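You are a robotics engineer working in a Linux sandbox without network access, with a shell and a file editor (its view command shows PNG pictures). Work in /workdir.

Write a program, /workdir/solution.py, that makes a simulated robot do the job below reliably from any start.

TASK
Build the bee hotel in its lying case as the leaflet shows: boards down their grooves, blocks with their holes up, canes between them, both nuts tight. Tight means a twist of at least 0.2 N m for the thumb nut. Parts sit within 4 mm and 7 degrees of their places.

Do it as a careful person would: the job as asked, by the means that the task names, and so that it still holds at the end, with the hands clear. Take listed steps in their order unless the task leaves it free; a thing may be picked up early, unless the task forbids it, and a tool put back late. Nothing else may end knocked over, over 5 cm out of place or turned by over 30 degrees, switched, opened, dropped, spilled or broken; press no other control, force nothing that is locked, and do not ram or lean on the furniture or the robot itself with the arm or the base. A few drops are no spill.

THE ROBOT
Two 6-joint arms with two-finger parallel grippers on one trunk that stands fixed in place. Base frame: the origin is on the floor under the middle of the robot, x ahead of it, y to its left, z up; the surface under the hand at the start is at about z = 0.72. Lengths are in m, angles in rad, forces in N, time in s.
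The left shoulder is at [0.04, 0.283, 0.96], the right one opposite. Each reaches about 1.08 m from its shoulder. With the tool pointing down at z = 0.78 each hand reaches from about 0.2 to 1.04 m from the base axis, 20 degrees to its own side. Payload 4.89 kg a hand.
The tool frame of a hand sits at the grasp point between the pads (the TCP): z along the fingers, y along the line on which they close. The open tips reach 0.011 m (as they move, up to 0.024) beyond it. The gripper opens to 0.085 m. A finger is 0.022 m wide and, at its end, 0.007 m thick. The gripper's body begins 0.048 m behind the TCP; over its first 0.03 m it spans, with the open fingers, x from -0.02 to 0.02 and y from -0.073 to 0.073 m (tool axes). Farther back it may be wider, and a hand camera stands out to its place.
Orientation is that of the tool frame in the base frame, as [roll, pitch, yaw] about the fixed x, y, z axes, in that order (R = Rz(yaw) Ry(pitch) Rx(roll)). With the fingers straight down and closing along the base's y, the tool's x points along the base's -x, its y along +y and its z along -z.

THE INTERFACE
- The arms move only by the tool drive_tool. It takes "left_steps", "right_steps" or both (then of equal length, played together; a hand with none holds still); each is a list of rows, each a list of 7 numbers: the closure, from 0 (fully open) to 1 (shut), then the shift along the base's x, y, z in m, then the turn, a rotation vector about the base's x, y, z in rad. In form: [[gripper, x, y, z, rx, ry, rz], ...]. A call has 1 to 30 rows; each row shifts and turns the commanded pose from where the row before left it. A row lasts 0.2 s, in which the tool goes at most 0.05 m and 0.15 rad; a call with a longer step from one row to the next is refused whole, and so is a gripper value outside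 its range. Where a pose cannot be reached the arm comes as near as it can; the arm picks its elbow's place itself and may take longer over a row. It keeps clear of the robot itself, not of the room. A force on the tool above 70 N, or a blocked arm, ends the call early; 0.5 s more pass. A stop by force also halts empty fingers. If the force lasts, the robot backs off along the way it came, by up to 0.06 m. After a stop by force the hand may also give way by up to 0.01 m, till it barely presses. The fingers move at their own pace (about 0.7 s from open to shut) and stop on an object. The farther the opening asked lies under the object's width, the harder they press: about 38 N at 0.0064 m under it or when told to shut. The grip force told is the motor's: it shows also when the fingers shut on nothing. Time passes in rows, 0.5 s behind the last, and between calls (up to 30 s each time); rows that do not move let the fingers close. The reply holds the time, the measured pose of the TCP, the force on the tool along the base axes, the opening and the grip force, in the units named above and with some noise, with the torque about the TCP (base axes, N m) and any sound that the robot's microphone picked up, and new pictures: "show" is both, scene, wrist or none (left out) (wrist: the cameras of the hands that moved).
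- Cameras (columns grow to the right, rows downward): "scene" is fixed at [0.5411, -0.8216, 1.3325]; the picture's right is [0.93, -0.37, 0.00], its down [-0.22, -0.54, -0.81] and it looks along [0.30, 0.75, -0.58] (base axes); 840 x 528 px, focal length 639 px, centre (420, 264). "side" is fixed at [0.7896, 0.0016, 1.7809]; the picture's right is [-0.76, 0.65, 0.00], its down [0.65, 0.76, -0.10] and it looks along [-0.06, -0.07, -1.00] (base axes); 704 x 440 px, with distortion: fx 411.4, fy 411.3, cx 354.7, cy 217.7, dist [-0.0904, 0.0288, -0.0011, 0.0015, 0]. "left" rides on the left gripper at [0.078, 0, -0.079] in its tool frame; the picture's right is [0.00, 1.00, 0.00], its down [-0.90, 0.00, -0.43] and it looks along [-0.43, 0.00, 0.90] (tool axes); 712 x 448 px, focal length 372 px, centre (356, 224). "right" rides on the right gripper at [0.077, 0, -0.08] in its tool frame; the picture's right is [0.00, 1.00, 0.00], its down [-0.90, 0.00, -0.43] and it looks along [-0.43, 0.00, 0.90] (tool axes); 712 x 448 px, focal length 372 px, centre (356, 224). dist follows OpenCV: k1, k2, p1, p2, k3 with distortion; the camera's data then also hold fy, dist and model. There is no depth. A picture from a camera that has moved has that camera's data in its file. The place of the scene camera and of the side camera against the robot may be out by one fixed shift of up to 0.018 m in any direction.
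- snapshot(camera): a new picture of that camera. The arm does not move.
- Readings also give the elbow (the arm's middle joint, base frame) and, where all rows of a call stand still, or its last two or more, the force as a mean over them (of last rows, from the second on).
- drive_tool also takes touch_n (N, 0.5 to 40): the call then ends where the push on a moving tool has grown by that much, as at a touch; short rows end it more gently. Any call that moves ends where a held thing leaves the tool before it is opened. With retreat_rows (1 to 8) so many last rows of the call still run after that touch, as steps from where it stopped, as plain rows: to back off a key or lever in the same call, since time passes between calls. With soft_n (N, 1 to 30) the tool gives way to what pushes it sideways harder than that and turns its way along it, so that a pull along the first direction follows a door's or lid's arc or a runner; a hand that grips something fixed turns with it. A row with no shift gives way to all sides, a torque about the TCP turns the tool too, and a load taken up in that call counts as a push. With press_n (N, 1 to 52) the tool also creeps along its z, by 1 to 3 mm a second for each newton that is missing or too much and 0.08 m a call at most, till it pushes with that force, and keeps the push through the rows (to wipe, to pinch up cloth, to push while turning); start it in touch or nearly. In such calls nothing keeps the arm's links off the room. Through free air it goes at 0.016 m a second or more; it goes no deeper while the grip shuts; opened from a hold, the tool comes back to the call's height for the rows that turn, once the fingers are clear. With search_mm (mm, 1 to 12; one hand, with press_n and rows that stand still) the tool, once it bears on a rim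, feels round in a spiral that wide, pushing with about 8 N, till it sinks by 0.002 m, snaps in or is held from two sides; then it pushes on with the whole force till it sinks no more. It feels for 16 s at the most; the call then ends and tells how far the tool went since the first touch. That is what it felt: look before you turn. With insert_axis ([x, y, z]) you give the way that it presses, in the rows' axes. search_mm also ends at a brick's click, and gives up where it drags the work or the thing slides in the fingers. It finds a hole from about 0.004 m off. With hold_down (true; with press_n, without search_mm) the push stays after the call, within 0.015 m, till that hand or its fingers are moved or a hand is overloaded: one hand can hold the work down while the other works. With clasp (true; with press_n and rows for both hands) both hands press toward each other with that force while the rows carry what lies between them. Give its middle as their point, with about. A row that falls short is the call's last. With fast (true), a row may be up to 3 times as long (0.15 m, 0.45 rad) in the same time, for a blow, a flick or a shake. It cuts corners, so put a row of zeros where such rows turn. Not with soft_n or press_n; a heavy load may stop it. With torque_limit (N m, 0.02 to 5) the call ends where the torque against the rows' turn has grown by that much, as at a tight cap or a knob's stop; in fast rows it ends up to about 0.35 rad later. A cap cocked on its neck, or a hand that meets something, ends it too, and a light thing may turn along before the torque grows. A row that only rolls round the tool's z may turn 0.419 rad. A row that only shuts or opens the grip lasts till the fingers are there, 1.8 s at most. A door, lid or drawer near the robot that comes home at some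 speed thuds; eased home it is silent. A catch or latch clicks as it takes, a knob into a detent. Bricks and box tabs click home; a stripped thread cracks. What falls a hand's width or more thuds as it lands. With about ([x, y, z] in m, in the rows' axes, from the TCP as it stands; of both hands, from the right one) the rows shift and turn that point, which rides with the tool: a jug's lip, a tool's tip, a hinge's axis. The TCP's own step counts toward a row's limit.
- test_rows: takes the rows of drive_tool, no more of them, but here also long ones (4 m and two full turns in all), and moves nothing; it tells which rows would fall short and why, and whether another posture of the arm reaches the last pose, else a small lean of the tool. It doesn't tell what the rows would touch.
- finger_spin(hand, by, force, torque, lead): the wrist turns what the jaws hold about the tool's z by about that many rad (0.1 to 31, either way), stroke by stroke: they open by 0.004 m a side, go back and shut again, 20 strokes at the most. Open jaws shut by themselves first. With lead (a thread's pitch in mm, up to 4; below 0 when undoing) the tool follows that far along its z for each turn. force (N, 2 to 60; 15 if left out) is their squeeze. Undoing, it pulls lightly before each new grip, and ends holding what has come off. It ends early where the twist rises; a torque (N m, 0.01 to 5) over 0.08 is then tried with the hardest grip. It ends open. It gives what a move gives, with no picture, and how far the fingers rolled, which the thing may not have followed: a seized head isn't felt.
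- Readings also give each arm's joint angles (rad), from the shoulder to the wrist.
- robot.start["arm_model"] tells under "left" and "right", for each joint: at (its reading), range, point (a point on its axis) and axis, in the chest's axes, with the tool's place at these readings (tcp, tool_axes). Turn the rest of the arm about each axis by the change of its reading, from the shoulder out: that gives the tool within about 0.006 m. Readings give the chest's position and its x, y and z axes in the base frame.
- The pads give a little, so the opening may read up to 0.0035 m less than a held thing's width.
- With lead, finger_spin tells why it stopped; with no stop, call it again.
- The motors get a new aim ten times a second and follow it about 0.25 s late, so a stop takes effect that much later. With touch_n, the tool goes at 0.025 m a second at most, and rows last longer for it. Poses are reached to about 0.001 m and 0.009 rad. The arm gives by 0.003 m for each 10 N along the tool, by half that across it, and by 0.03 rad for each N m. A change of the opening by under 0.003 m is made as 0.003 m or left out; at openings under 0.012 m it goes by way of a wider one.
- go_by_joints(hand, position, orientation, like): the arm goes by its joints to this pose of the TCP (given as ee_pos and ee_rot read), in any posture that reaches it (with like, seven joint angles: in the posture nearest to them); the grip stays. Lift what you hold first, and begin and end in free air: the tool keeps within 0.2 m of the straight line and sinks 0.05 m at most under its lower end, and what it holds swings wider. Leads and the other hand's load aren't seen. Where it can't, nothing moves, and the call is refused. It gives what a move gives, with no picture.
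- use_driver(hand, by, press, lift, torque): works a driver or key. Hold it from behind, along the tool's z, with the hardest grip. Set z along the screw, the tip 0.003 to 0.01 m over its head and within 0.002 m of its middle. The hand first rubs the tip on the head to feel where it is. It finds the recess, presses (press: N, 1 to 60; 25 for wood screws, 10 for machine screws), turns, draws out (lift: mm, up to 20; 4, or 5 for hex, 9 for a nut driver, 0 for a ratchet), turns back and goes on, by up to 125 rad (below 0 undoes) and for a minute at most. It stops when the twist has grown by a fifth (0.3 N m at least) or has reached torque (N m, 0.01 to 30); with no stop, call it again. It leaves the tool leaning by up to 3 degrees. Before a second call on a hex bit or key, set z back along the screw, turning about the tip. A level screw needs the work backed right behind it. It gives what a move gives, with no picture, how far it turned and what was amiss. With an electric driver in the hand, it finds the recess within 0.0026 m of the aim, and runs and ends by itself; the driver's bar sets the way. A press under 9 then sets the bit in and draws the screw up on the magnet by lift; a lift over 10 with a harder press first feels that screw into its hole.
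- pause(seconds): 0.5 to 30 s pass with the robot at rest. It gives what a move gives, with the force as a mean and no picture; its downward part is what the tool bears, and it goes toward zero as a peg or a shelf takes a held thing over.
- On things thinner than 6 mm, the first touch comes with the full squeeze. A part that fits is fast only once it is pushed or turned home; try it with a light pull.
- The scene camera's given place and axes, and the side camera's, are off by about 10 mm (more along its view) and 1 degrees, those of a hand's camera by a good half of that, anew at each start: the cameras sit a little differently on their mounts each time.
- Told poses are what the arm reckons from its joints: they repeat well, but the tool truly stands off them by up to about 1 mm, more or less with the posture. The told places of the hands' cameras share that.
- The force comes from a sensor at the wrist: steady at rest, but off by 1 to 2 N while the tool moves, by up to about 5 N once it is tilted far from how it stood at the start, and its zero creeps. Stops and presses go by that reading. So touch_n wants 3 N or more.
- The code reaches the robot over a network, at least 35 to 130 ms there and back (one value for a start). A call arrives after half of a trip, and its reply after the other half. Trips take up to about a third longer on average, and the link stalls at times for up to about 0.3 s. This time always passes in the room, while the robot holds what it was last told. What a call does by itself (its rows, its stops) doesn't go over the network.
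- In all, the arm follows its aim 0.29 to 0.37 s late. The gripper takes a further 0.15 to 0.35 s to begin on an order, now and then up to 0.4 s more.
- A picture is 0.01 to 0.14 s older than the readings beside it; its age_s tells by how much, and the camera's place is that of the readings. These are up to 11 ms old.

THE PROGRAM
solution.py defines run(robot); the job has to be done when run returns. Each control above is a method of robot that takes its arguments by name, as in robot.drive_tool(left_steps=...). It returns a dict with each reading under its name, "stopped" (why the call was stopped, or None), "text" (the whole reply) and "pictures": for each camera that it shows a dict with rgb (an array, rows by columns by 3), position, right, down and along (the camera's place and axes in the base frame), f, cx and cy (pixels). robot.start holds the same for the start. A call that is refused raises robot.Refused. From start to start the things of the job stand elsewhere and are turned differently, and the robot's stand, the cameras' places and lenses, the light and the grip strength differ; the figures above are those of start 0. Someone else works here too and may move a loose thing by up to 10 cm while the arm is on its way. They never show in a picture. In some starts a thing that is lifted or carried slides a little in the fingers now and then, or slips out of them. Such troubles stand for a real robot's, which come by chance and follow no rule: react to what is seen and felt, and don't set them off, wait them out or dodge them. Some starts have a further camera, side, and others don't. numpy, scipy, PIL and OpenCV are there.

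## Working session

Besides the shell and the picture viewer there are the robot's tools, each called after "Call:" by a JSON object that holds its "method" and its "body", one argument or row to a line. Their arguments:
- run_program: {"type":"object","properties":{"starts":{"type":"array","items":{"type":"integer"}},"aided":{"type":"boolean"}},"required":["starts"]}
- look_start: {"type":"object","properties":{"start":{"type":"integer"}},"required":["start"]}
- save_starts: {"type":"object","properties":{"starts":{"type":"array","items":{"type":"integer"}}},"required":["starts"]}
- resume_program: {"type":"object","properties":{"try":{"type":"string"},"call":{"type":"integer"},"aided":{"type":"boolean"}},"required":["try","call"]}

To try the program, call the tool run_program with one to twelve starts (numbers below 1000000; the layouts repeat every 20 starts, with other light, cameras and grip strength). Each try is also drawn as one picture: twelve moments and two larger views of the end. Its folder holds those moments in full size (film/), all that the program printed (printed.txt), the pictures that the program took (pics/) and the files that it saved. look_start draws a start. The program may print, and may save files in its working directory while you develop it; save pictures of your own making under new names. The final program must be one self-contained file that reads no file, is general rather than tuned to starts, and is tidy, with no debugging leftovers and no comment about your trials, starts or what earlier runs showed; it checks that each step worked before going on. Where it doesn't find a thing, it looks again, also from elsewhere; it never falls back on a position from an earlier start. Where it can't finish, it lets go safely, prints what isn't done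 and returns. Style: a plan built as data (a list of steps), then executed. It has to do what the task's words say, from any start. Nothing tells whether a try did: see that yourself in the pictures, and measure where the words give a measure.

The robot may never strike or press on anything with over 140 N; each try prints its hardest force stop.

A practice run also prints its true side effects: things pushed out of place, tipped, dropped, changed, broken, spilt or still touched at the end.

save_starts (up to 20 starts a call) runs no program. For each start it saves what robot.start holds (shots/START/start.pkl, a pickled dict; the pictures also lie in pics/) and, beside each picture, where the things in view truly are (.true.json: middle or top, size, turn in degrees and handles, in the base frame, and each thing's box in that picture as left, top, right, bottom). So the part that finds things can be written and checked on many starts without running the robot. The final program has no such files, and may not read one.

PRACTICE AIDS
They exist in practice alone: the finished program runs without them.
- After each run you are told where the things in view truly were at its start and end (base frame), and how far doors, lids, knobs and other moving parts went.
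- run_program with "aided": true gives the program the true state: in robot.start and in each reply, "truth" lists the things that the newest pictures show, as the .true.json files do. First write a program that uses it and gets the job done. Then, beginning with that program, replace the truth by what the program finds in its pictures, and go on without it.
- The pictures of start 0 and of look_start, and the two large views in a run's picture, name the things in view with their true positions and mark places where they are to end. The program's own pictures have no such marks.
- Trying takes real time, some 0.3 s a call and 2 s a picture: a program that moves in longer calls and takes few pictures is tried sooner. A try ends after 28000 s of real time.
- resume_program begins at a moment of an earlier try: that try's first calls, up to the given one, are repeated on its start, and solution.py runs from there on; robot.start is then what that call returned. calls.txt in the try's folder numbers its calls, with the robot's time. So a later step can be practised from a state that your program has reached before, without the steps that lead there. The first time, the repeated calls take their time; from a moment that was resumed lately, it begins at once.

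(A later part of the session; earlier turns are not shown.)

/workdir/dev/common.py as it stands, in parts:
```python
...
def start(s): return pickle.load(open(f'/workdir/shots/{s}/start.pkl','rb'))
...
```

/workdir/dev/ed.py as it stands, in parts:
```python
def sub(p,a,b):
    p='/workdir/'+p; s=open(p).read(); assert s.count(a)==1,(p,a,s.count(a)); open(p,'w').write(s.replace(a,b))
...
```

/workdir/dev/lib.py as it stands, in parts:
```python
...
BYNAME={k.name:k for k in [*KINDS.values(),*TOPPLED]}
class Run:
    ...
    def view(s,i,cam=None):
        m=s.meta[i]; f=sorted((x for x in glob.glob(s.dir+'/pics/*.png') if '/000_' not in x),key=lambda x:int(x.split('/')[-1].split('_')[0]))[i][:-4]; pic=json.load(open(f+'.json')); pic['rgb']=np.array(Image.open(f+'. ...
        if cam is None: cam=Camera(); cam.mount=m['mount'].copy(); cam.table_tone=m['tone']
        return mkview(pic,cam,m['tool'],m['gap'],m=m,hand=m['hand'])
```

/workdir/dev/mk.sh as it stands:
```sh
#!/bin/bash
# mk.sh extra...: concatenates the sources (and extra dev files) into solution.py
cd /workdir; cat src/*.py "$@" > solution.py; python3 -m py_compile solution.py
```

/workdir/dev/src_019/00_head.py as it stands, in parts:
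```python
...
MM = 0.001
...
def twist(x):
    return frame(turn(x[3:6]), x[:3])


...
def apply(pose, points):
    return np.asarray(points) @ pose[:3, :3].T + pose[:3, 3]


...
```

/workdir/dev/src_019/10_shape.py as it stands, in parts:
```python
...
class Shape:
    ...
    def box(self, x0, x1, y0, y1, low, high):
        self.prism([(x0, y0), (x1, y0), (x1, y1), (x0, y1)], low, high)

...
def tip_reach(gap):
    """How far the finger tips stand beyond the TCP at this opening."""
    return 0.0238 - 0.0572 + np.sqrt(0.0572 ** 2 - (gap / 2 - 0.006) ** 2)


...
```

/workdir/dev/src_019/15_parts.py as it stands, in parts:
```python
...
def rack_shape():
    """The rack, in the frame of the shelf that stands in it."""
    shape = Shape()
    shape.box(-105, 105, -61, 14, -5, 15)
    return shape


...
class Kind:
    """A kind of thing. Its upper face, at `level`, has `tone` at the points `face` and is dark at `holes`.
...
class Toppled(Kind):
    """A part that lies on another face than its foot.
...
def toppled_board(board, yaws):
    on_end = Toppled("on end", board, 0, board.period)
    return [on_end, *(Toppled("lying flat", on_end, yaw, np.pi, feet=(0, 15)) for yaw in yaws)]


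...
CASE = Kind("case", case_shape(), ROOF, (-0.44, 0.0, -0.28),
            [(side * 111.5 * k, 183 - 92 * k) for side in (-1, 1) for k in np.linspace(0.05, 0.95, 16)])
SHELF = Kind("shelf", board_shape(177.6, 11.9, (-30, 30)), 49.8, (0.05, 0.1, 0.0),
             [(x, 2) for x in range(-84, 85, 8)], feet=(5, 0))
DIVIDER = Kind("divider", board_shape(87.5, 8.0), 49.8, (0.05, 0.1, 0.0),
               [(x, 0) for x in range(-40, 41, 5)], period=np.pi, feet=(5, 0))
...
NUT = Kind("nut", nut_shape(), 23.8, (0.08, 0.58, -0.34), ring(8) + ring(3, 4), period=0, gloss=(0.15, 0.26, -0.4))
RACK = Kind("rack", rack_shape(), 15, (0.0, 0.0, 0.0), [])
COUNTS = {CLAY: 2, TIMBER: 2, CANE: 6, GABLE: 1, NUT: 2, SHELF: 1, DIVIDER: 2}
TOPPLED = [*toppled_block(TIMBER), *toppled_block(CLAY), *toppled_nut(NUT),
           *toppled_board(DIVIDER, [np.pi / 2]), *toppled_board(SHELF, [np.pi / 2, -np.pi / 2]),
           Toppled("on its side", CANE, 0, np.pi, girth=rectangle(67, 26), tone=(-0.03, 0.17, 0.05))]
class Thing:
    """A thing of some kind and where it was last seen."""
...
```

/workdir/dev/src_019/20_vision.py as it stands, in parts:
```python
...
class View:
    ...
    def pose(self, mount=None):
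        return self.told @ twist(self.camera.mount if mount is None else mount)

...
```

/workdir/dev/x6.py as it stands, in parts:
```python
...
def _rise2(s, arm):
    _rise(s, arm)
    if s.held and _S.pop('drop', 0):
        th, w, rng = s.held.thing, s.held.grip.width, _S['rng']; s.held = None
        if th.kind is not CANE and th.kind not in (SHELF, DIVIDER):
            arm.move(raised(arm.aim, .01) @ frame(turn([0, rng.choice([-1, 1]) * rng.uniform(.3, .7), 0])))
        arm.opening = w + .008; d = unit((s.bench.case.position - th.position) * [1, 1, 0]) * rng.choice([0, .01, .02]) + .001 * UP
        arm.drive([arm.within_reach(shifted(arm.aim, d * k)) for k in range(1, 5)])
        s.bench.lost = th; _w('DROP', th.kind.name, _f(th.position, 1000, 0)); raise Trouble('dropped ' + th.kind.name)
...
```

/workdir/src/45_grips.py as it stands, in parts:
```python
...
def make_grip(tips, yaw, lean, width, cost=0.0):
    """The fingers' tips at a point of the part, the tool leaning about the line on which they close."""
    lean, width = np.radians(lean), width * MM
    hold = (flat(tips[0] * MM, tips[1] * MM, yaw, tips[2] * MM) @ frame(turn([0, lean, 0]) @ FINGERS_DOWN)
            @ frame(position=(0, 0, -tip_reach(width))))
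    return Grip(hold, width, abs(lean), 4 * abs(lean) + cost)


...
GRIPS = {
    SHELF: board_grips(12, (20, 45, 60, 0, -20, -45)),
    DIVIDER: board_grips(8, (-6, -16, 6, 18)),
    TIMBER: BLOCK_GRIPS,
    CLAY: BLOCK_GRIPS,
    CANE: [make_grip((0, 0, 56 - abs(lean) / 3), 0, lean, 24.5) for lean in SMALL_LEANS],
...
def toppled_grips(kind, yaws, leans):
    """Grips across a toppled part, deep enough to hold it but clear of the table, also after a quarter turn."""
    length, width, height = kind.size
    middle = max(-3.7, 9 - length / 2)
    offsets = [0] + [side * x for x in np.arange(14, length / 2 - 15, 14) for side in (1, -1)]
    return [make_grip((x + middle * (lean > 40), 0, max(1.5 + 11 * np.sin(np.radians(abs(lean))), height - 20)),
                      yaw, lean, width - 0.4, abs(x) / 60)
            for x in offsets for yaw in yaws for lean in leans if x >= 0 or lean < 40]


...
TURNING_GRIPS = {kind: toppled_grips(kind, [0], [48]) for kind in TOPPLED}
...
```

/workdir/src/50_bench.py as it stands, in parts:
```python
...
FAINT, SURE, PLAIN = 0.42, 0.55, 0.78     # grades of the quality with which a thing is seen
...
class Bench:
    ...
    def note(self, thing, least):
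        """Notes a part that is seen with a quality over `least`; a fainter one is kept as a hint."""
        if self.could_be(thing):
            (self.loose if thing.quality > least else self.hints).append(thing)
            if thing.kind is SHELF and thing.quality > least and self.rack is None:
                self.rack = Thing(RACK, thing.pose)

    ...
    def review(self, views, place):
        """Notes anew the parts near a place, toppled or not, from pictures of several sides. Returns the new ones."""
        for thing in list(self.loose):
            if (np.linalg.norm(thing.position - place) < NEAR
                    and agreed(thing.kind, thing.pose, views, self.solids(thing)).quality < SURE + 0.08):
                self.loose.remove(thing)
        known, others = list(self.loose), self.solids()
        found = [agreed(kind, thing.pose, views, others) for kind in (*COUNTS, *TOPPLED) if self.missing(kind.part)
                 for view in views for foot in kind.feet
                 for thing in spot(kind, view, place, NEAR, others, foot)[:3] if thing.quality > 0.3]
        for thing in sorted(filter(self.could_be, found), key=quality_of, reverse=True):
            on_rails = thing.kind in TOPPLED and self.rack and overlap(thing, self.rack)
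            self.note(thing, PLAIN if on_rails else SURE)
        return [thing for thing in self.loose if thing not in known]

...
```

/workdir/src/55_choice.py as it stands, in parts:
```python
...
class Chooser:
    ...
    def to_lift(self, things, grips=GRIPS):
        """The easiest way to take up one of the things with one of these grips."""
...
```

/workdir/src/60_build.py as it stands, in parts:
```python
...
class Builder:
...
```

View /workdir/view/a.png

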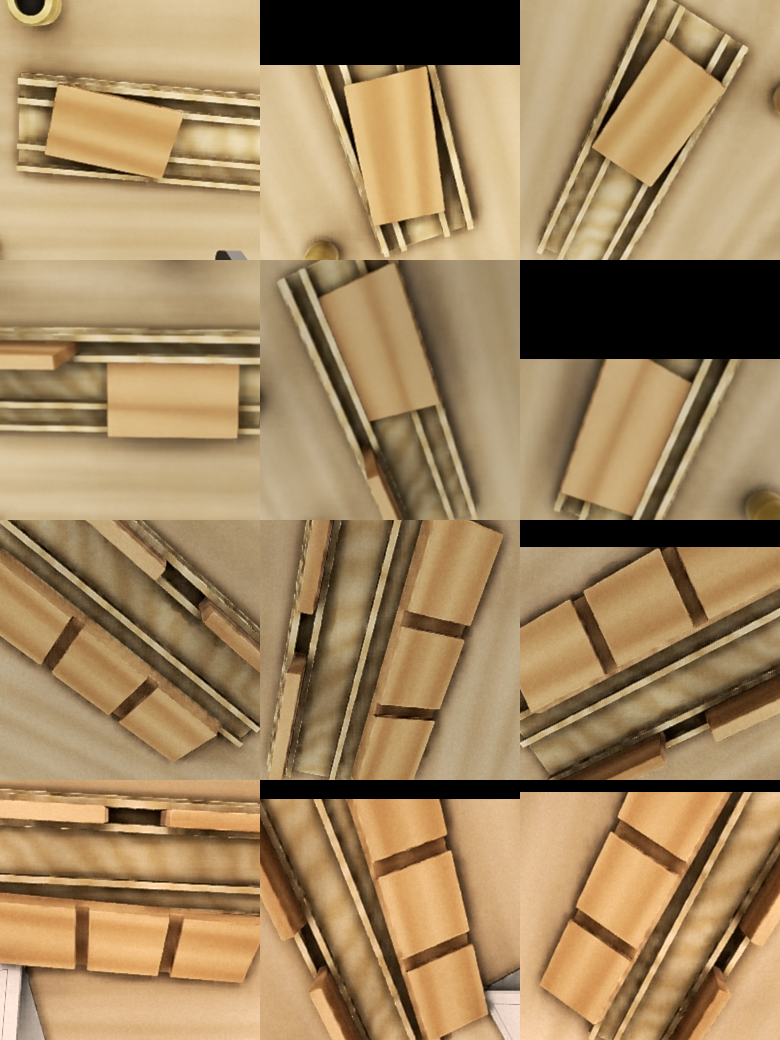

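```bash
cd /workdir/dev && cat > t.py <<'E'
from ed import *
sub('src/15_parts.py','shape.box(-105, 105, -61, 14, -5, 15)','shape.box(-105, 105, -61, 14, -5, 9)')
sub('src/15_parts.py','feet=(0, 15)','feet=(0, 14)')
sub('src/15_parts.py','RACK = Kind("rack", rack_shape(), 15,','RACK = Kind("rack", rack_shape(), 9,')
sub('src/45_grips.py','''    return [make_grip((x + middle * (lean > 40), 0, max(1.5 + 11 * np.sin(np.radians(abs(lean))), height - 20)),
                      yaw, lean, width - 0.4, abs(x) / 60)
            for x in offsets for yaw in yaws for lean in leans if x >= 0 or lean < 40]
''','''    return [make_grip((x + middle * (lean > 40), 0, max(gap + 11 * np.sin(np.radians(abs(lean))), height - 20)),
                      yaw, lean, width - 0.4, abs(x) / 60 + gap / 10)
            for x in offsets for yaw in yaws for lean in leans if x >= 0 or lean < 40
            for gap in ((1.5, height - 5) if height < 15 else (1.5,))]
''')
E
python t.py; cat > t20.py <<'E'
from lib import *
for s,call in (6,103),(10,100),(12,113),(21,111),(29,61),(33,131),(38,61):
    R=Run(f'020_start{s}'); i=[k for k,m in enumerate(R.meta) if m['call']==call][0]; V=[R.view(k) for k in (i-2,i-1,i)]; m=V[-1].m
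    S=start(s%20)
    class Rb: start=S
    B=Builder(Rb); b=B.bench; b.case=Thing(CASE,m['case']); b.rack=Thing(RACK,m['rack']); b.sides=m['sides']; b.loose=[Thing(BYNAME[t[0]],t[1]) for t in m['loose']]; b.built={k:Thing(BYNAME[t[0]],t[1]) for k,t in m['built'].items()}
    t=[t for t in m['truth'] if t['name'].split()[-1] in ('shelf','divider') and t['tilt']>15][0]
    new=[x for x in b.review(V,np.array(t['centre'])) if x.kind.part in (SHELF,DIVIDER) and x.kind in TOPPLED]
    print(s,t['name'],t['centre'],t['tilt'],[(x.kind.name,(x.position*1e3).round(),round(x.quality,2),round(np.degrees(np.arccos(x.pose[2,2])))) for x in new])
    for x in new:
        for G in TURNING_GRIPS,GRIPS:
            c=B.chooser.to_lift([x],G); print('   ',c.arm and (c.arm.name,round(c.cost,2),round(np.degrees(c.grip.lean)),(apply(c.grip.hold,[0,0,tip_reach(c.grip.width)])*1e3).round(1)))
E
python t20.py
```

```text
Traceback (most recent call last):
  File "/workdir/dev/t20.py", line 6, in <module>
    B=Builder(Rb); b=B.bench; b.case=Thing(CASE,m['case']); b.rack=Thing(RACK,m['rack']); b.sides=m['sides']; b.loose=[Thing(BYNAME[t[0]],t[1]) for t in m['loose']]; b.built={k:Thing(BYNAME[t[0]],t[1]) for k,t in m['built'].items()}
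  File "/workdir/src/60_build.py", line 86, in __init__
    self.troubles = Trouble, robot.Refused
                             ^^^^^^^^^^^^^
AttributeError: type object 'Rb' has no attribute 'Refused'
```

```bash
cd /workdir/dev && sed -i 's/class Rb: start=S/class Rb: start=S; Refused=Exception/' t20.py && python t20.py
```

```text
6 divider [0.859, 0.185, 0.738] 90 []
10 divider [0.883, 0.25, 0.737] 70 []
12 divider [0.825, 0.21, 0.738] 90 [('divider lying flat', array([825., 211., 734.]), np.float64(0.9), 0)]
    ('left', np.float64(4.05), 48, array([-3.7,  0. ,  9.7]))
    ('left', np.float64(0.67), 0, array([0. , 0. , 1.5]))
21 divider [0.889, 0.152, 0.724] 90 [('divider lying flat', array([889., 151., 720.]), np.float64(0.85), 0)]
    None
    None
29 grooved shelf [0.941, 0.088, 0.733] 111 [('divider lying flat', array([945., 104., 720.]), np.float64(0.61), 0)]
    None
    None
33 divider [0.922, 0.133, 0.738] 90 [('divider lying flat', array([923., 132., 734.]), np.float64(0.86), 0)]
    None
    ('left', np.float64(0.74), 0, array([0. , 0. , 1.5]))
38 grooved shelf [0.869, 0.227, 0.734] 109 [('shelf lying flat', array([868., 225., 724.]), np.float64(0.72), 3)]
    None
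    ('left', np.float64(1.38), 0, array([0. , 0. , 6.9]))
```

```bash
cd /workdir/dev && sed -i "s/^    for x in new:/    print('   hints',[(x.kind.name,(x.position*1e3).round(),round(x.quality,2),round(np.degrees(np.arccos(x.pose[2,2])))) for x in b.hints[:2]])\n    for x in new:/" t20.py && python t20.py | grep -A1 -E "^(6|10|29) "
```

```text
6 divider [0.859, 0.185, 0.738] 90 []
   hints [('divider lying flat', array([859., 187., 734.]), np.float64(0.71), 9), ('divider lying flat', array([859., 187., 731.]), np.float64(0.63), 6)]
10 divider [0.883, 0.25, 0.737] 70 []
   hints [('divider lying flat', array([885., 249., 733.]), np.float64(0.77), 12), ('divider lying flat', array([885., 249., 733.]), np.float64(0.77), 12)]
--
29 grooved shelf [0.941, 0.088, 0.733] 111 [('divider lying flat', array([945., 104., 720.]), np.float64(0.61), 0)]
   hints [('shelf lying flat', array([885., 132., 716.]), np.float64(0.66), 5), ('shelf lying flat', array([889.,  92., 716.]), np.float64(0.57), 5)]
```

```bash
cd /workdir/dev && cat > t.py <<'E'
from ed import *
sub('src/15_parts.py','''    return [on_end, *(Toppled("lying flat", on_end, yaw, np.pi, feet=(0, 14)) for yaw in yaws)]
''','''    lying = [Toppled("lying flat", on_end, yaw, np.pi, feet=(0, 14)) for yaw in yaws]
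    for kind in lying:        # one edge may rest on the rack
        kind.doubts += [twist(np.array([0, 0, 8 * MM, slope, 0, 0])) for slope in (-0.34, 0.34)]
    return [on_end, *lying]
''')
sub('src/50_bench.py','self.note(thing, PLAIN if on_rails else SURE)','self.note(thing, SURE + 0.15 * bool(on_rails))')
E
python t.py; time python t20.py
```

```text
6 divider [0.859, 0.185, 0.738] 90 [('divider lying flat', array([858., 187., 736.]), np.float64(0.8), 4)]
   hints []
    None
    ('left', np.float64(0.68), 0, array([0. , 0. , 1.5]))
10 divider [0.883, 0.25, 0.737] 70 [('divider lying flat', array([885., 249., 733.]), np.float64(0.78), 13)]
   hints []
    None
    None
12 divider [0.825, 0.21, 0.738] 90 [('divider lying flat', array([825., 211., 734.]), np.float64(0.9), 0)]
   hints []
    ('left', np.float64(4.05), 48, array([-3.7,  0. ,  9.7]))
    ('left', np.float64(0.67), 0, array([0. , 0. , 1.5]))
21 divider [0.889, 0.152, 0.724] 90 [('divider lying flat', array([889., 151., 720.]), np.float64(0.85), 0)]
   hints []
    None
    None
29 grooved shelf [0.941, 0.088, 0.733] 111 [('shelf lying flat', array([940.,  88., 728.]), np.float64(0.7), 19)]
   hints [('divider lying flat', array([900., 132., 728.]), np.float64(0.63), 19), ('divider lying flat', array([903., 145., 728.]), np.float64(0.62), 19)]
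    None
    None
33 divider [0.922, 0.133, 0.738] 90 [('divider lying flat', array([923., 132., 734.]), np.float64(0.86), 0)]
   hints []
    None
    ('left', np.float64(0.74), 0, array([0. , 0. , 1.5]))
38 grooved shelf [0.869, 0.227, 0.734] 109 [('shelf lying flat', array([867., 225., 728.]), np.float64(0.89), 19)]
   hints []
    None
    ('left', np.float64(2.38), 16, array([14. ,  0. ,  9.9]))
real	2m44.440s
user	2m42.348s
sys	0m0.124s
```

```bash
cd /workdir && sed 's/^_P = .*/_P = {DIVIDER: .5, SHELF: .6}; PLAN[:] = PLAN[:4]/; s/rng.choice(\[0, .01, .02\])/rng.choice([.012, .02, .03])/' dev/x6.py > dev/x7.py && dev/mk.sh dev/trace.py dev/x7.py
```

```text
(no output)
```

Call:
{"method": "run_program", "body": {
  "starts": [6,12,3,38,2,5],
  "aided": true
}}

```text
start 6: the program ran to its end; ended at 711 s after 301 calls; force stops 0; side effects: none; picture: runs/021_start6/film.png
truly, at the start (base frame, m): hotel case middle [0.805, -0.048, 0.754], turned -96.0 degrees; grooved shelf middle [0.888, 0.223, 0.75], turned -95.0 degrees; divider middle [0.846, 0.287, 0.75], turned -95.0 degrees; divider middle [0.835, 0.168, 0.75], turned -95.0 degrees; timber block middle [0.766, -0.253, 0.752], turned -60.0 degrees; timber block middle [0.822, -0.366, 0.752], turned -94.0 degrees; clay block middle [0.917, -0.219, 0.752], turned -87.0 degrees; clay block middle [0.891, -0.329, 0.752], turned -107.0 degrees; bamboo cane middle [0.609, 0.013, 0.753], turned -54.0 degrees; bamboo cane middle [0.668, 0.126, 0.753], turned -76.0 degrees; bamboo cane middle [0.777, 0.138, 0.753], turned 136.0 degrees; bamboo cane middle [0.648, 0.223, 0.753], turned 153.0 degrees; bamboo cane middle [0.598, 0.251, 0.753], turned -102.0 degrees; bamboo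 cane middle [0.701, 0.238, 0.753], turned -85.0 degrees; yellow gable middle [0.632, -0.276, 0.733], turned 46.0 degrees; thumb nut middle [0.762, 0.315, 0.732], turned -9.0 degrees
truly, at the end (base frame, m): hotel case middle [0.805, -0.048, 0.754], turned -96.0 degrees; grooved shelf middle [0.801, -0.048, 0.753], turned -96.0 degrees; divider middle [0.759, -0.014, 0.753], turned 174.0 degrees; divider middle [0.753, -0.073, 0.753], turned 174.0 degrees; timber block middle [0.766, -0.253, 0.752], turned -60.0 degrees; timber block middle [0.822, -0.366, 0.752], turned -94.0 degrees; clay block middle [0.917, -0.219, 0.752], turned -87.0 degrees; clay block middle [0.891, -0.329, 0.752], turned -107.0 degrees; bamboo cane middle [0.609, 0.013, 0.753], turned -54.0 degrees; bamboo cane middle [0.668, 0.126, 0.753], turned -76.0 degrees; bamboo cane middle [0.777, 0.138, 0.753], turned 136.0 degrees; bamboo cane middle [0.648, 0.223, 0.753], turned 153.0 degrees; bamboo cane middle [0.598, 0.251, 0.753], turned -102.0 degrees; bamboo cane middle [0.701, 0.238, 0.753], turned -85.0 degrees; yellow gable middle [0.632, -0.276, 0.733], turned 46.0 degrees; thumb nut middle [0.762, 0.315, 0.732], turned -9.0 degrees
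shelf: dropped shelf
left divider: dropped divider
right divider: dropped divider
right divider: the fingers did not close on the divider on end
The bee hotel is built.
troubles [54, 146, 186, 218] built 3

start 12: the program ran to its end; ended at 274 s after 74 calls; force stops 0; side effects: none; picture: runs/021_start12/film.png
truly, at the start (base frame, m): hotel case middle [0.689, -0.131, 0.754], turned -91.0 degrees; grooved shelf middle [0.836, 0.156, 0.75], turned -99.0 degrees; divider middle [0.798, 0.223, 0.75], turned -99.0 degrees; divider middle [0.779, 0.105, 0.75], turned -99.0 degrees; timber block middle [0.761, -0.31, 0.752], turned -56.0 degrees; timber block middle [0.759, -0.42, 0.752], turned 44.0 degrees; clay block middle [0.86, -0.312, 0.752], turned -90.0 degrees; clay block middle [0.844, -0.385, 0.752], turned -110.0 degrees; bamboo cane middle [0.658, 0.028, 0.753], turned -91.0 degrees; bamboo cane middle [0.629, 0.084, 0.753], turned -77.0 degrees; bamboo cane middle [0.588, 0.133, 0.753], turned -138.0 degrees; bamboo cane middle [0.682, 0.136, 0.753], turned -95.0 degrees; bamboo cane middle [0.584, 0.23, 0.753], turned -87.0 degrees; bamboo cane middle [0.699, 0.207, 0.753], turned -123.0 degrees; yellow gable middle [0.542, -0.377, 0.733], turned -92.0 degrees; thumb nut middle [0.657, 0.354, 0.732], turned -147.0 degrees
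truly, at the end (base frame, m): hotel case middle [0.689, -0.131, 0.754], turned -91.0 degrees; grooved shelf middle [0.801, 0.14, 0.748], turned -100.0 degrees; divider middle [0.795, 0.224, 0.75], turned -99.0 degrees; divider middle [0.775, 0.105, 0.75], turned -99.0 degrees; timber block middle [0.761, -0.31, 0.752], turned -56.0 degrees; timber block middle [0.759, -0.42, 0.752], turned 44.0 degrees; clay block middle [0.86, -0.312, 0.752], turned -90.0 degrees; clay block middle [0.844, -0.385, 0.752], turned -110.0 degrees; bamboo cane middle [0.658, 0.028, 0.753], turned -91.0 degrees; bamboo cane middle [0.629, 0.084, 0.753], turned -77.0 degrees; bamboo cane middle [0.588, 0.133, 0.753], turned -138.0 degrees; bamboo cane middle [0.682, 0.136, 0.753], turned -95.0 degrees; bamboo cane middle [0.584, 0.23, 0.753], turned -87.0 degrees; bamboo cane middle [0.699, 0.207, 0.753], turned -123.0 degrees; yellow gable middle [0.542, -0.377, 0.733], turned -92.0 degrees; thumb nut middle [0.657, 0.354, 0.732], turned -147.0 degrees
shelf: dropped shelf
shelf: the shelf is out of reach
shelf: the shelf is out of reach
shelf: the shelf is out of reach
shelf: the shelf is out of reach
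Not done: shelf, left divider, right divider
troubles [52, 73, 73, 73, 73] built 0

start 3: the program ran to its end; ended at 609 s after 199 calls; force stops 0; side effects: none; picture: runs/021_start3/film.png
truly, at the start (base frame, m): hotel case middle [0.688, -0.105, 0.754], turned -88.0 degrees; grooved shelf middle [0.815, 0.148, 0.75], turned -90.0 degrees; divider middle [0.768, 0.208, 0.75], turned -90.0 degrees; divider middle [0.767, 0.088, 0.75], turned -90.0 degrees; timber block middle [0.769, -0.274, 0.752], turned -37.0 degrees; timber block middle [0.828, -0.393, 0.752], turned -134.0 degrees; clay block middle [0.844, -0.224, 0.752], turned -102.0 degrees; clay block middle [0.848, -0.303, 0.752], turned 103.0 degrees; bamboo cane middle [0.634, 0.077, 0.753], turned -63.0 degrees; bamboo cane middle [0.722, 0.087, 0.753], turned -96.0 degrees; bamboo cane middle [0.582, 0.118, 0.753], turned -78.0 degrees; bamboo cane middle [0.706, 0.133, 0.753], turned -76.0 degrees; bamboo cane middle [0.671, 0.242, 0.753], turned -105.0 degrees; bamboo cane middle [0.717, 0.178, 0.753], turned -86.0 degrees; yellow gable middle [0.606, -0.328, 0.733], turned -81.0 degrees; thumb nut middle [0.815, 0.322, 0.732], turned -109.0 degrees
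truly, at the end (base frame, m): hotel case middle [0.688, -0.105, 0.754], turned -88.0 degrees; grooved shelf middle [0.685, -0.105, 0.753], turned -88.0 degrees; divider middle [0.638, -0.076, 0.753], turned -178.0 degrees; divider middle [0.754, 0.092, 0.735], turned -91.0 degrees; timber block middle [0.769, -0.274, 0.752], turned -37.0 degrees; timber block middle [0.828, -0.393, 0.752], turned -134.0 degrees; clay block middle [0.844, -0.224, 0.752], turned -102.0 degrees; clay block middle [0.848, -0.303, 0.752], turned 103.0 degrees; bamboo cane middle [0.634, 0.077, 0.753], turned -63.0 degrees; bamboo cane middle [0.718, 0.086, 0.753], turned -92.0 degrees; bamboo cane middle [0.582, 0.118, 0.753], turned -78.0 degrees; bamboo cane middle [0.706, 0.133, 0.753], turned -76.0 degrees; bamboo cane middle [0.671, 0.242, 0.753], turned -105.0 degrees; bamboo cane middle [0.717, 0.178, 0.753], turned -86.0 degrees; yellow gable middle [0.606, -0.328, 0.733], turned -81.0 degrees; thumb nut middle [0.815, 0.322, 0.732], turned -109.0 degrees
right divider: dropped divider
right divider: the divider is not where it was
right divider: the divider is not where it was
right divider: the divider is not between the fingers
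right divider: the divider is not between the fingers
Not done: right divider
troubles [102, 112, 128, 173, 195] built 2

start 38: the program ran to its end; ended at 392 s after 115 calls; force stops 0; side effects: none; picture: runs/021_start38/film.png
truly, at the start (base frame, m): hotel case middle [0.689, -0.054, 0.754], turned -97.0 degrees; grooved shelf middle [0.84, 0.23, 0.75], turned -93.0 degrees; divider middle [0.796, 0.293, 0.75], turned -93.0 degrees; divider middle [0.789, 0.173, 0.75], turned -93.0 degrees; timber block middle [0.732, -0.247, 0.752], turned -89.0 degrees; timber block middle [0.733, -0.33, 0.752], turned -57.0 degrees; clay block middle [0.841, -0.258, 0.752], turned -110.0 degrees; clay block middle [0.825, -0.371, 0.752], turned 86.0 degrees; bamboo cane middle [0.662, 0.129, 0.753], turned 80.0 degrees; bamboo cane middle [0.842, 0.033, 0.753], turned -118.0 degrees; bamboo cane middle [0.587, 0.153, 0.753], turned -122.0 degrees; bamboo cane middle [0.718, 0.149, 0.753], turned -127.0 degrees; bamboo cane middle [0.67, 0.19, 0.753], turned -82.0 degrees; bamboo cane middle [0.683, 0.244, 0.753], turned -99.0 degrees; yellow gable middle [0.504, -0.322, 0.733], turned 93.0 degrees; thumb nut middle [0.657, 0.303, 0.732], turned 115.0 degrees
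truly, at the end (base frame, m): hotel case middle [0.689, -0.054, 0.754], turned -97.0 degrees; grooved shelf middle [0.808, 0.224, 0.748], turned -93.0 degrees; divider middle [0.792, 0.293, 0.75], turned -93.0 degrees; divider middle [0.785, 0.174, 0.75], turned -93.0 degrees; timber block middle [0.732, -0.247, 0.752], turned -89.0 degrees; timber block middle [0.733, -0.33, 0.752], turned -57.0 degrees; clay block middle [0.841, -0.258, 0.752], turned -110.0 degrees; clay block middle [0.825, -0.371, 0.752], turned 86.0 degrees; bamboo cane middle [0.662, 0.129, 0.753], turned 80.0 degrees; bamboo cane middle [0.842, 0.033, 0.753], turned -118.0 degrees; bamboo cane middle [0.587, 0.153, 0.753], turned -122.0 degrees; bamboo cane middle [0.718, 0.149, 0.753], turned -127.0 degrees; bamboo cane middle [0.67, 0.19, 0.753], turned -82.0 degrees; bamboo cane middle [0.683, 0.244, 0.753], turned -99.0 degrees; yellow gable middle [0.504, -0.322, 0.733], turned 93.0 degrees; thumb nut middle [0.657, 0.303, 0.732], turned 115.0 degrees
shelf: dropped shelf
shelf: the fingers did not close on the shelf lying flat
shelf: the fingers did not close on the shelf
shelf: the shelf is out of reach
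shelf: the shelf is out of reach
Not done: shelf, left divider, right divider
troubles [54, 69, 104, 114, 114] built 0

start 2: the program ran to its end; ended at 431 s after 127 calls; force stops 0; side effects: none; picture: runs/021_start2/film.png
truly, at the start (base frame, m): hotel case middle [0.792, -0.129, 0.754], turned -94.0 degrees; grooved shelf middle [0.925, 0.186, 0.75], turned -96.0 degrees; divider middle [0.884, 0.251, 0.75], turned -96.0 degrees; divider middle [0.871, 0.132, 0.75], turned -96.0 degrees; timber block middle [0.813, -0.313, 0.752], turned -72.0 degrees; timber block middle [0.749, -0.382, 0.752], turned -97.0 degrees; clay block middle [0.877, -0.298, 0.752], turned -94.0 degrees; clay block middle [0.894, -0.407, 0.752], turned -107.0 degrees; bamboo cane middle [0.642, 0.025, 0.753], turned -57.0 degrees; bamboo cane middle [0.71, 0.084, 0.753], turned -119.0 degrees; bamboo cane middle [0.809, 0.115, 0.753], turned -170.0 degrees; bamboo cane middle [0.83, 0.03, 0.753], turned -124.0 degrees; bamboo cane middle [0.585, 0.122, 0.753], turned -102.0 degrees; bamboo cane middle [0.646, 0.107, 0.753], turned -90.0 degrees; yellow gable middle [0.511, -0.278, 0.733], turned 62.0 degrees; thumb nut middle [0.76, 0.264, 0.732], turned -72.0 degrees
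truly, at the end (base frame, m): hotel case middle [0.792, -0.129, 0.754], turned -94.0 degrees; grooved shelf middle [0.893, 0.171, 0.748], turned -97.0 degrees; divider middle [0.884, 0.252, 0.75], turned -97.0 degrees; divider middle [0.868, 0.133, 0.75], turned -97.0 degrees; timber block middle [0.813, -0.313, 0.752], turned -72.0 degrees; timber block middle [0.749, -0.382, 0.752], turned -97.0 degrees; clay block middle [0.877, -0.298, 0.752], turned -94.0 degrees; clay block middle [0.894, -0.407, 0.752], turned -107.0 degrees; bamboo cane middle [0.642, 0.025, 0.753], turned -57.0 degrees; bamboo cane middle [0.71, 0.084, 0.753], turned -119.0 degrees; bamboo cane middle [0.809, 0.115, 0.753], turned -170.0 degrees; bamboo cane middle [0.83, 0.03, 0.753], turned -124.0 degrees; bamboo cane middle [0.585, 0.122, 0.753], turned -102.0 degrees; bamboo cane middle [0.646, 0.107, 0.753], turned -90.0 degrees; yellow gable middle [0.511, -0.278, 0.733], turned 62.0 degrees; thumb nut middle [0.76, 0.264, 0.732], turned -72.0 degrees
shelf: dropped shelf
shelf: the fingers did not close on the shelf lying flat
shelf: the shelf lying flat is not where it was
shelf: the shelf is out of reach
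shelf: the shelf is out of reach
Not done: shelf, left divider, right divider
troubles [56, 75, 87, 126, 126] built 0

start 5: the program ran to its end; ended at 787 s after 181 calls; force stops 0; side effects: none; picture: runs/021_start5/film.png
truly, at the start (base frame, m): hotel case middle [0.759, -0.067, 0.754], turned -80.0 degrees; grooved shelf middle [0.896, 0.205, 0.75], turned -86.0 degrees; divider middle [0.844, 0.261, 0.75], turned -86.0 degrees; divider middle [0.853, 0.141, 0.75], turned -86.0 degrees; timber block middle [0.778, -0.252, 0.752], turned -60.0 degrees; timber block middle [0.792, -0.347, 0.752], turned -72.0 degrees; clay block middle [0.902, -0.246, 0.752], turned -109.0 degrees; clay block middle [0.884, -0.337, 0.752], turned -122.0 degrees; bamboo cane middle [0.585, 0.029, 0.753], turned -103.0 degrees; bamboo cane middle [0.686, 0.131, 0.753], turned -92.0 degrees; bamboo cane middle [0.587, 0.144, 0.753], turned -81.0 degrees; bamboo cane middle [0.785, 0.166, 0.753], turned -107.0 degrees; bamboo cane middle [0.691, 0.213, 0.753], turned 9.0 degrees; bamboo cane middle [0.763, 0.279, 0.753], turned -79.0 degrees; yellow gable middle [0.639, -0.318, 0.733], turned -8.0 degrees; thumb nut middle [0.696, 0.336, 0.732], turned -102.0 degrees
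truly, at the end (base frame, m): hotel case middle [0.759, -0.067, 0.754], turned -80.0 degrees; grooved shelf middle [0.916, 0.202, 0.736], turned -86.0 degrees; divider middle [0.843, 0.261, 0.75], turned -86.0 degrees; divider middle [0.853, 0.141, 0.75], turned -85.0 degrees; timber block middle [0.778, -0.252, 0.752], turned -60.0 degrees; timber block middle [0.792, -0.347, 0.752], turned -72.0 degrees; clay block middle [0.902, -0.246, 0.752], turned -109.0 degrees; clay block middle [0.884, -0.337, 0.752], turned -122.0 degrees; bamboo cane middle [0.585, 0.029, 0.753], turned -103.0 degrees; bamboo cane middle [0.686, 0.131, 0.753], turned -92.0 degrees; bamboo cane middle [0.587, 0.144, 0.753], turned -81.0 degrees; bamboo cane middle [0.785, 0.166, 0.753], turned -107.0 degrees; bamboo cane middle [0.691, 0.213, 0.753], turned 9.0 degrees; bamboo cane middle [0.763, 0.279, 0.753], turned -79.0 degrees; yellow gable middle [0.639, -0.318, 0.733], turned -8.0 degrees; thumb nut middle [0.696, 0.336, 0.732], turned -102.0 degrees
shelf: dropped shelf
shelf: the shelf lying flat is not where it was
shelf: the shelf is out of reach
shelf: the shelf is out of reach
shelf: the shelf is out of reach
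Not done: shelf, left divider, right divider
troubles [52, 116, 180, 180, 180] built 0
```

```bash
cd /workdir && grep -c "draw_rack done" runs/01[5-9]*/log.txt runs/02*/log.txt | grep -v ":0"; awk '{ if (length($0)>120) print FILENAME": "FNR": "length($0) }' src/*.py; python -m pyflakes --version; python -m pycodestyle --version; cat dev/st.py | head -30
```

```text
runs/015_start201/log.txt:1
runs/016_start213/log.txt:1
runs/016_start221/log.txt:1
runs/018_start233/log.txt:1
runs/020_start21/log.txt:1
runs/020_start33/log.txt:1
src/15_parts.py: 128: 121
src/15_parts.py: 162: 124
src/15_parts.py: 182: 125
src/40_arm.py: 91: 123
src/45_grips.py: 59: 122
src/60_build.py: 69: 121
src/60_build.py: 308: 121
src/60_build.py: 321: 121
# st.py RUN: number of lowering tries per insertion and in-hand quality
import sys,re,glob,collections
import numpy as np
C=collections.defaultdict(list)
for f in sorted(glob.glob(f'/workdir/runs/{sys.argv[1]}_start*/log.txt')):
    s=f.split('start')[1].split('/')[0]; cur=None
    for l in open(f):
        m=re.search(r'\[ *(\d+) .*==== (.*?): (\w+) lean (\d+)',l)
        if m: cur=dict(s=s,call=int(m[1]),label=m[2],arm=m[3],lean=m[4],q=[]); C[m[2].split()[-1]].append(cur)
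        elif 'see_case' in l and ' hand q' in l and cur: cur['q'].append(float(re.search(r'hand q([\d.]+)',l)[1]))
for k,v in C.items():
    print(k,len(v),'q med %.2f min %.2f'%(np.median([x['q'][1] for x in v if len(x['q'])>1]),min(x['q'][1] for x in v if len(x['q'])>1)),'retries:',' '.join(f"{x['s']}@{x['call']}({x['label'].split()[0]},{x['arm'][0]}{x['lean']}):{len(x['q'])-1}" for x in v if len(x['q'])>2))
python3.13: No module named pyflakes
python3.13: No module named pycodestyle
```

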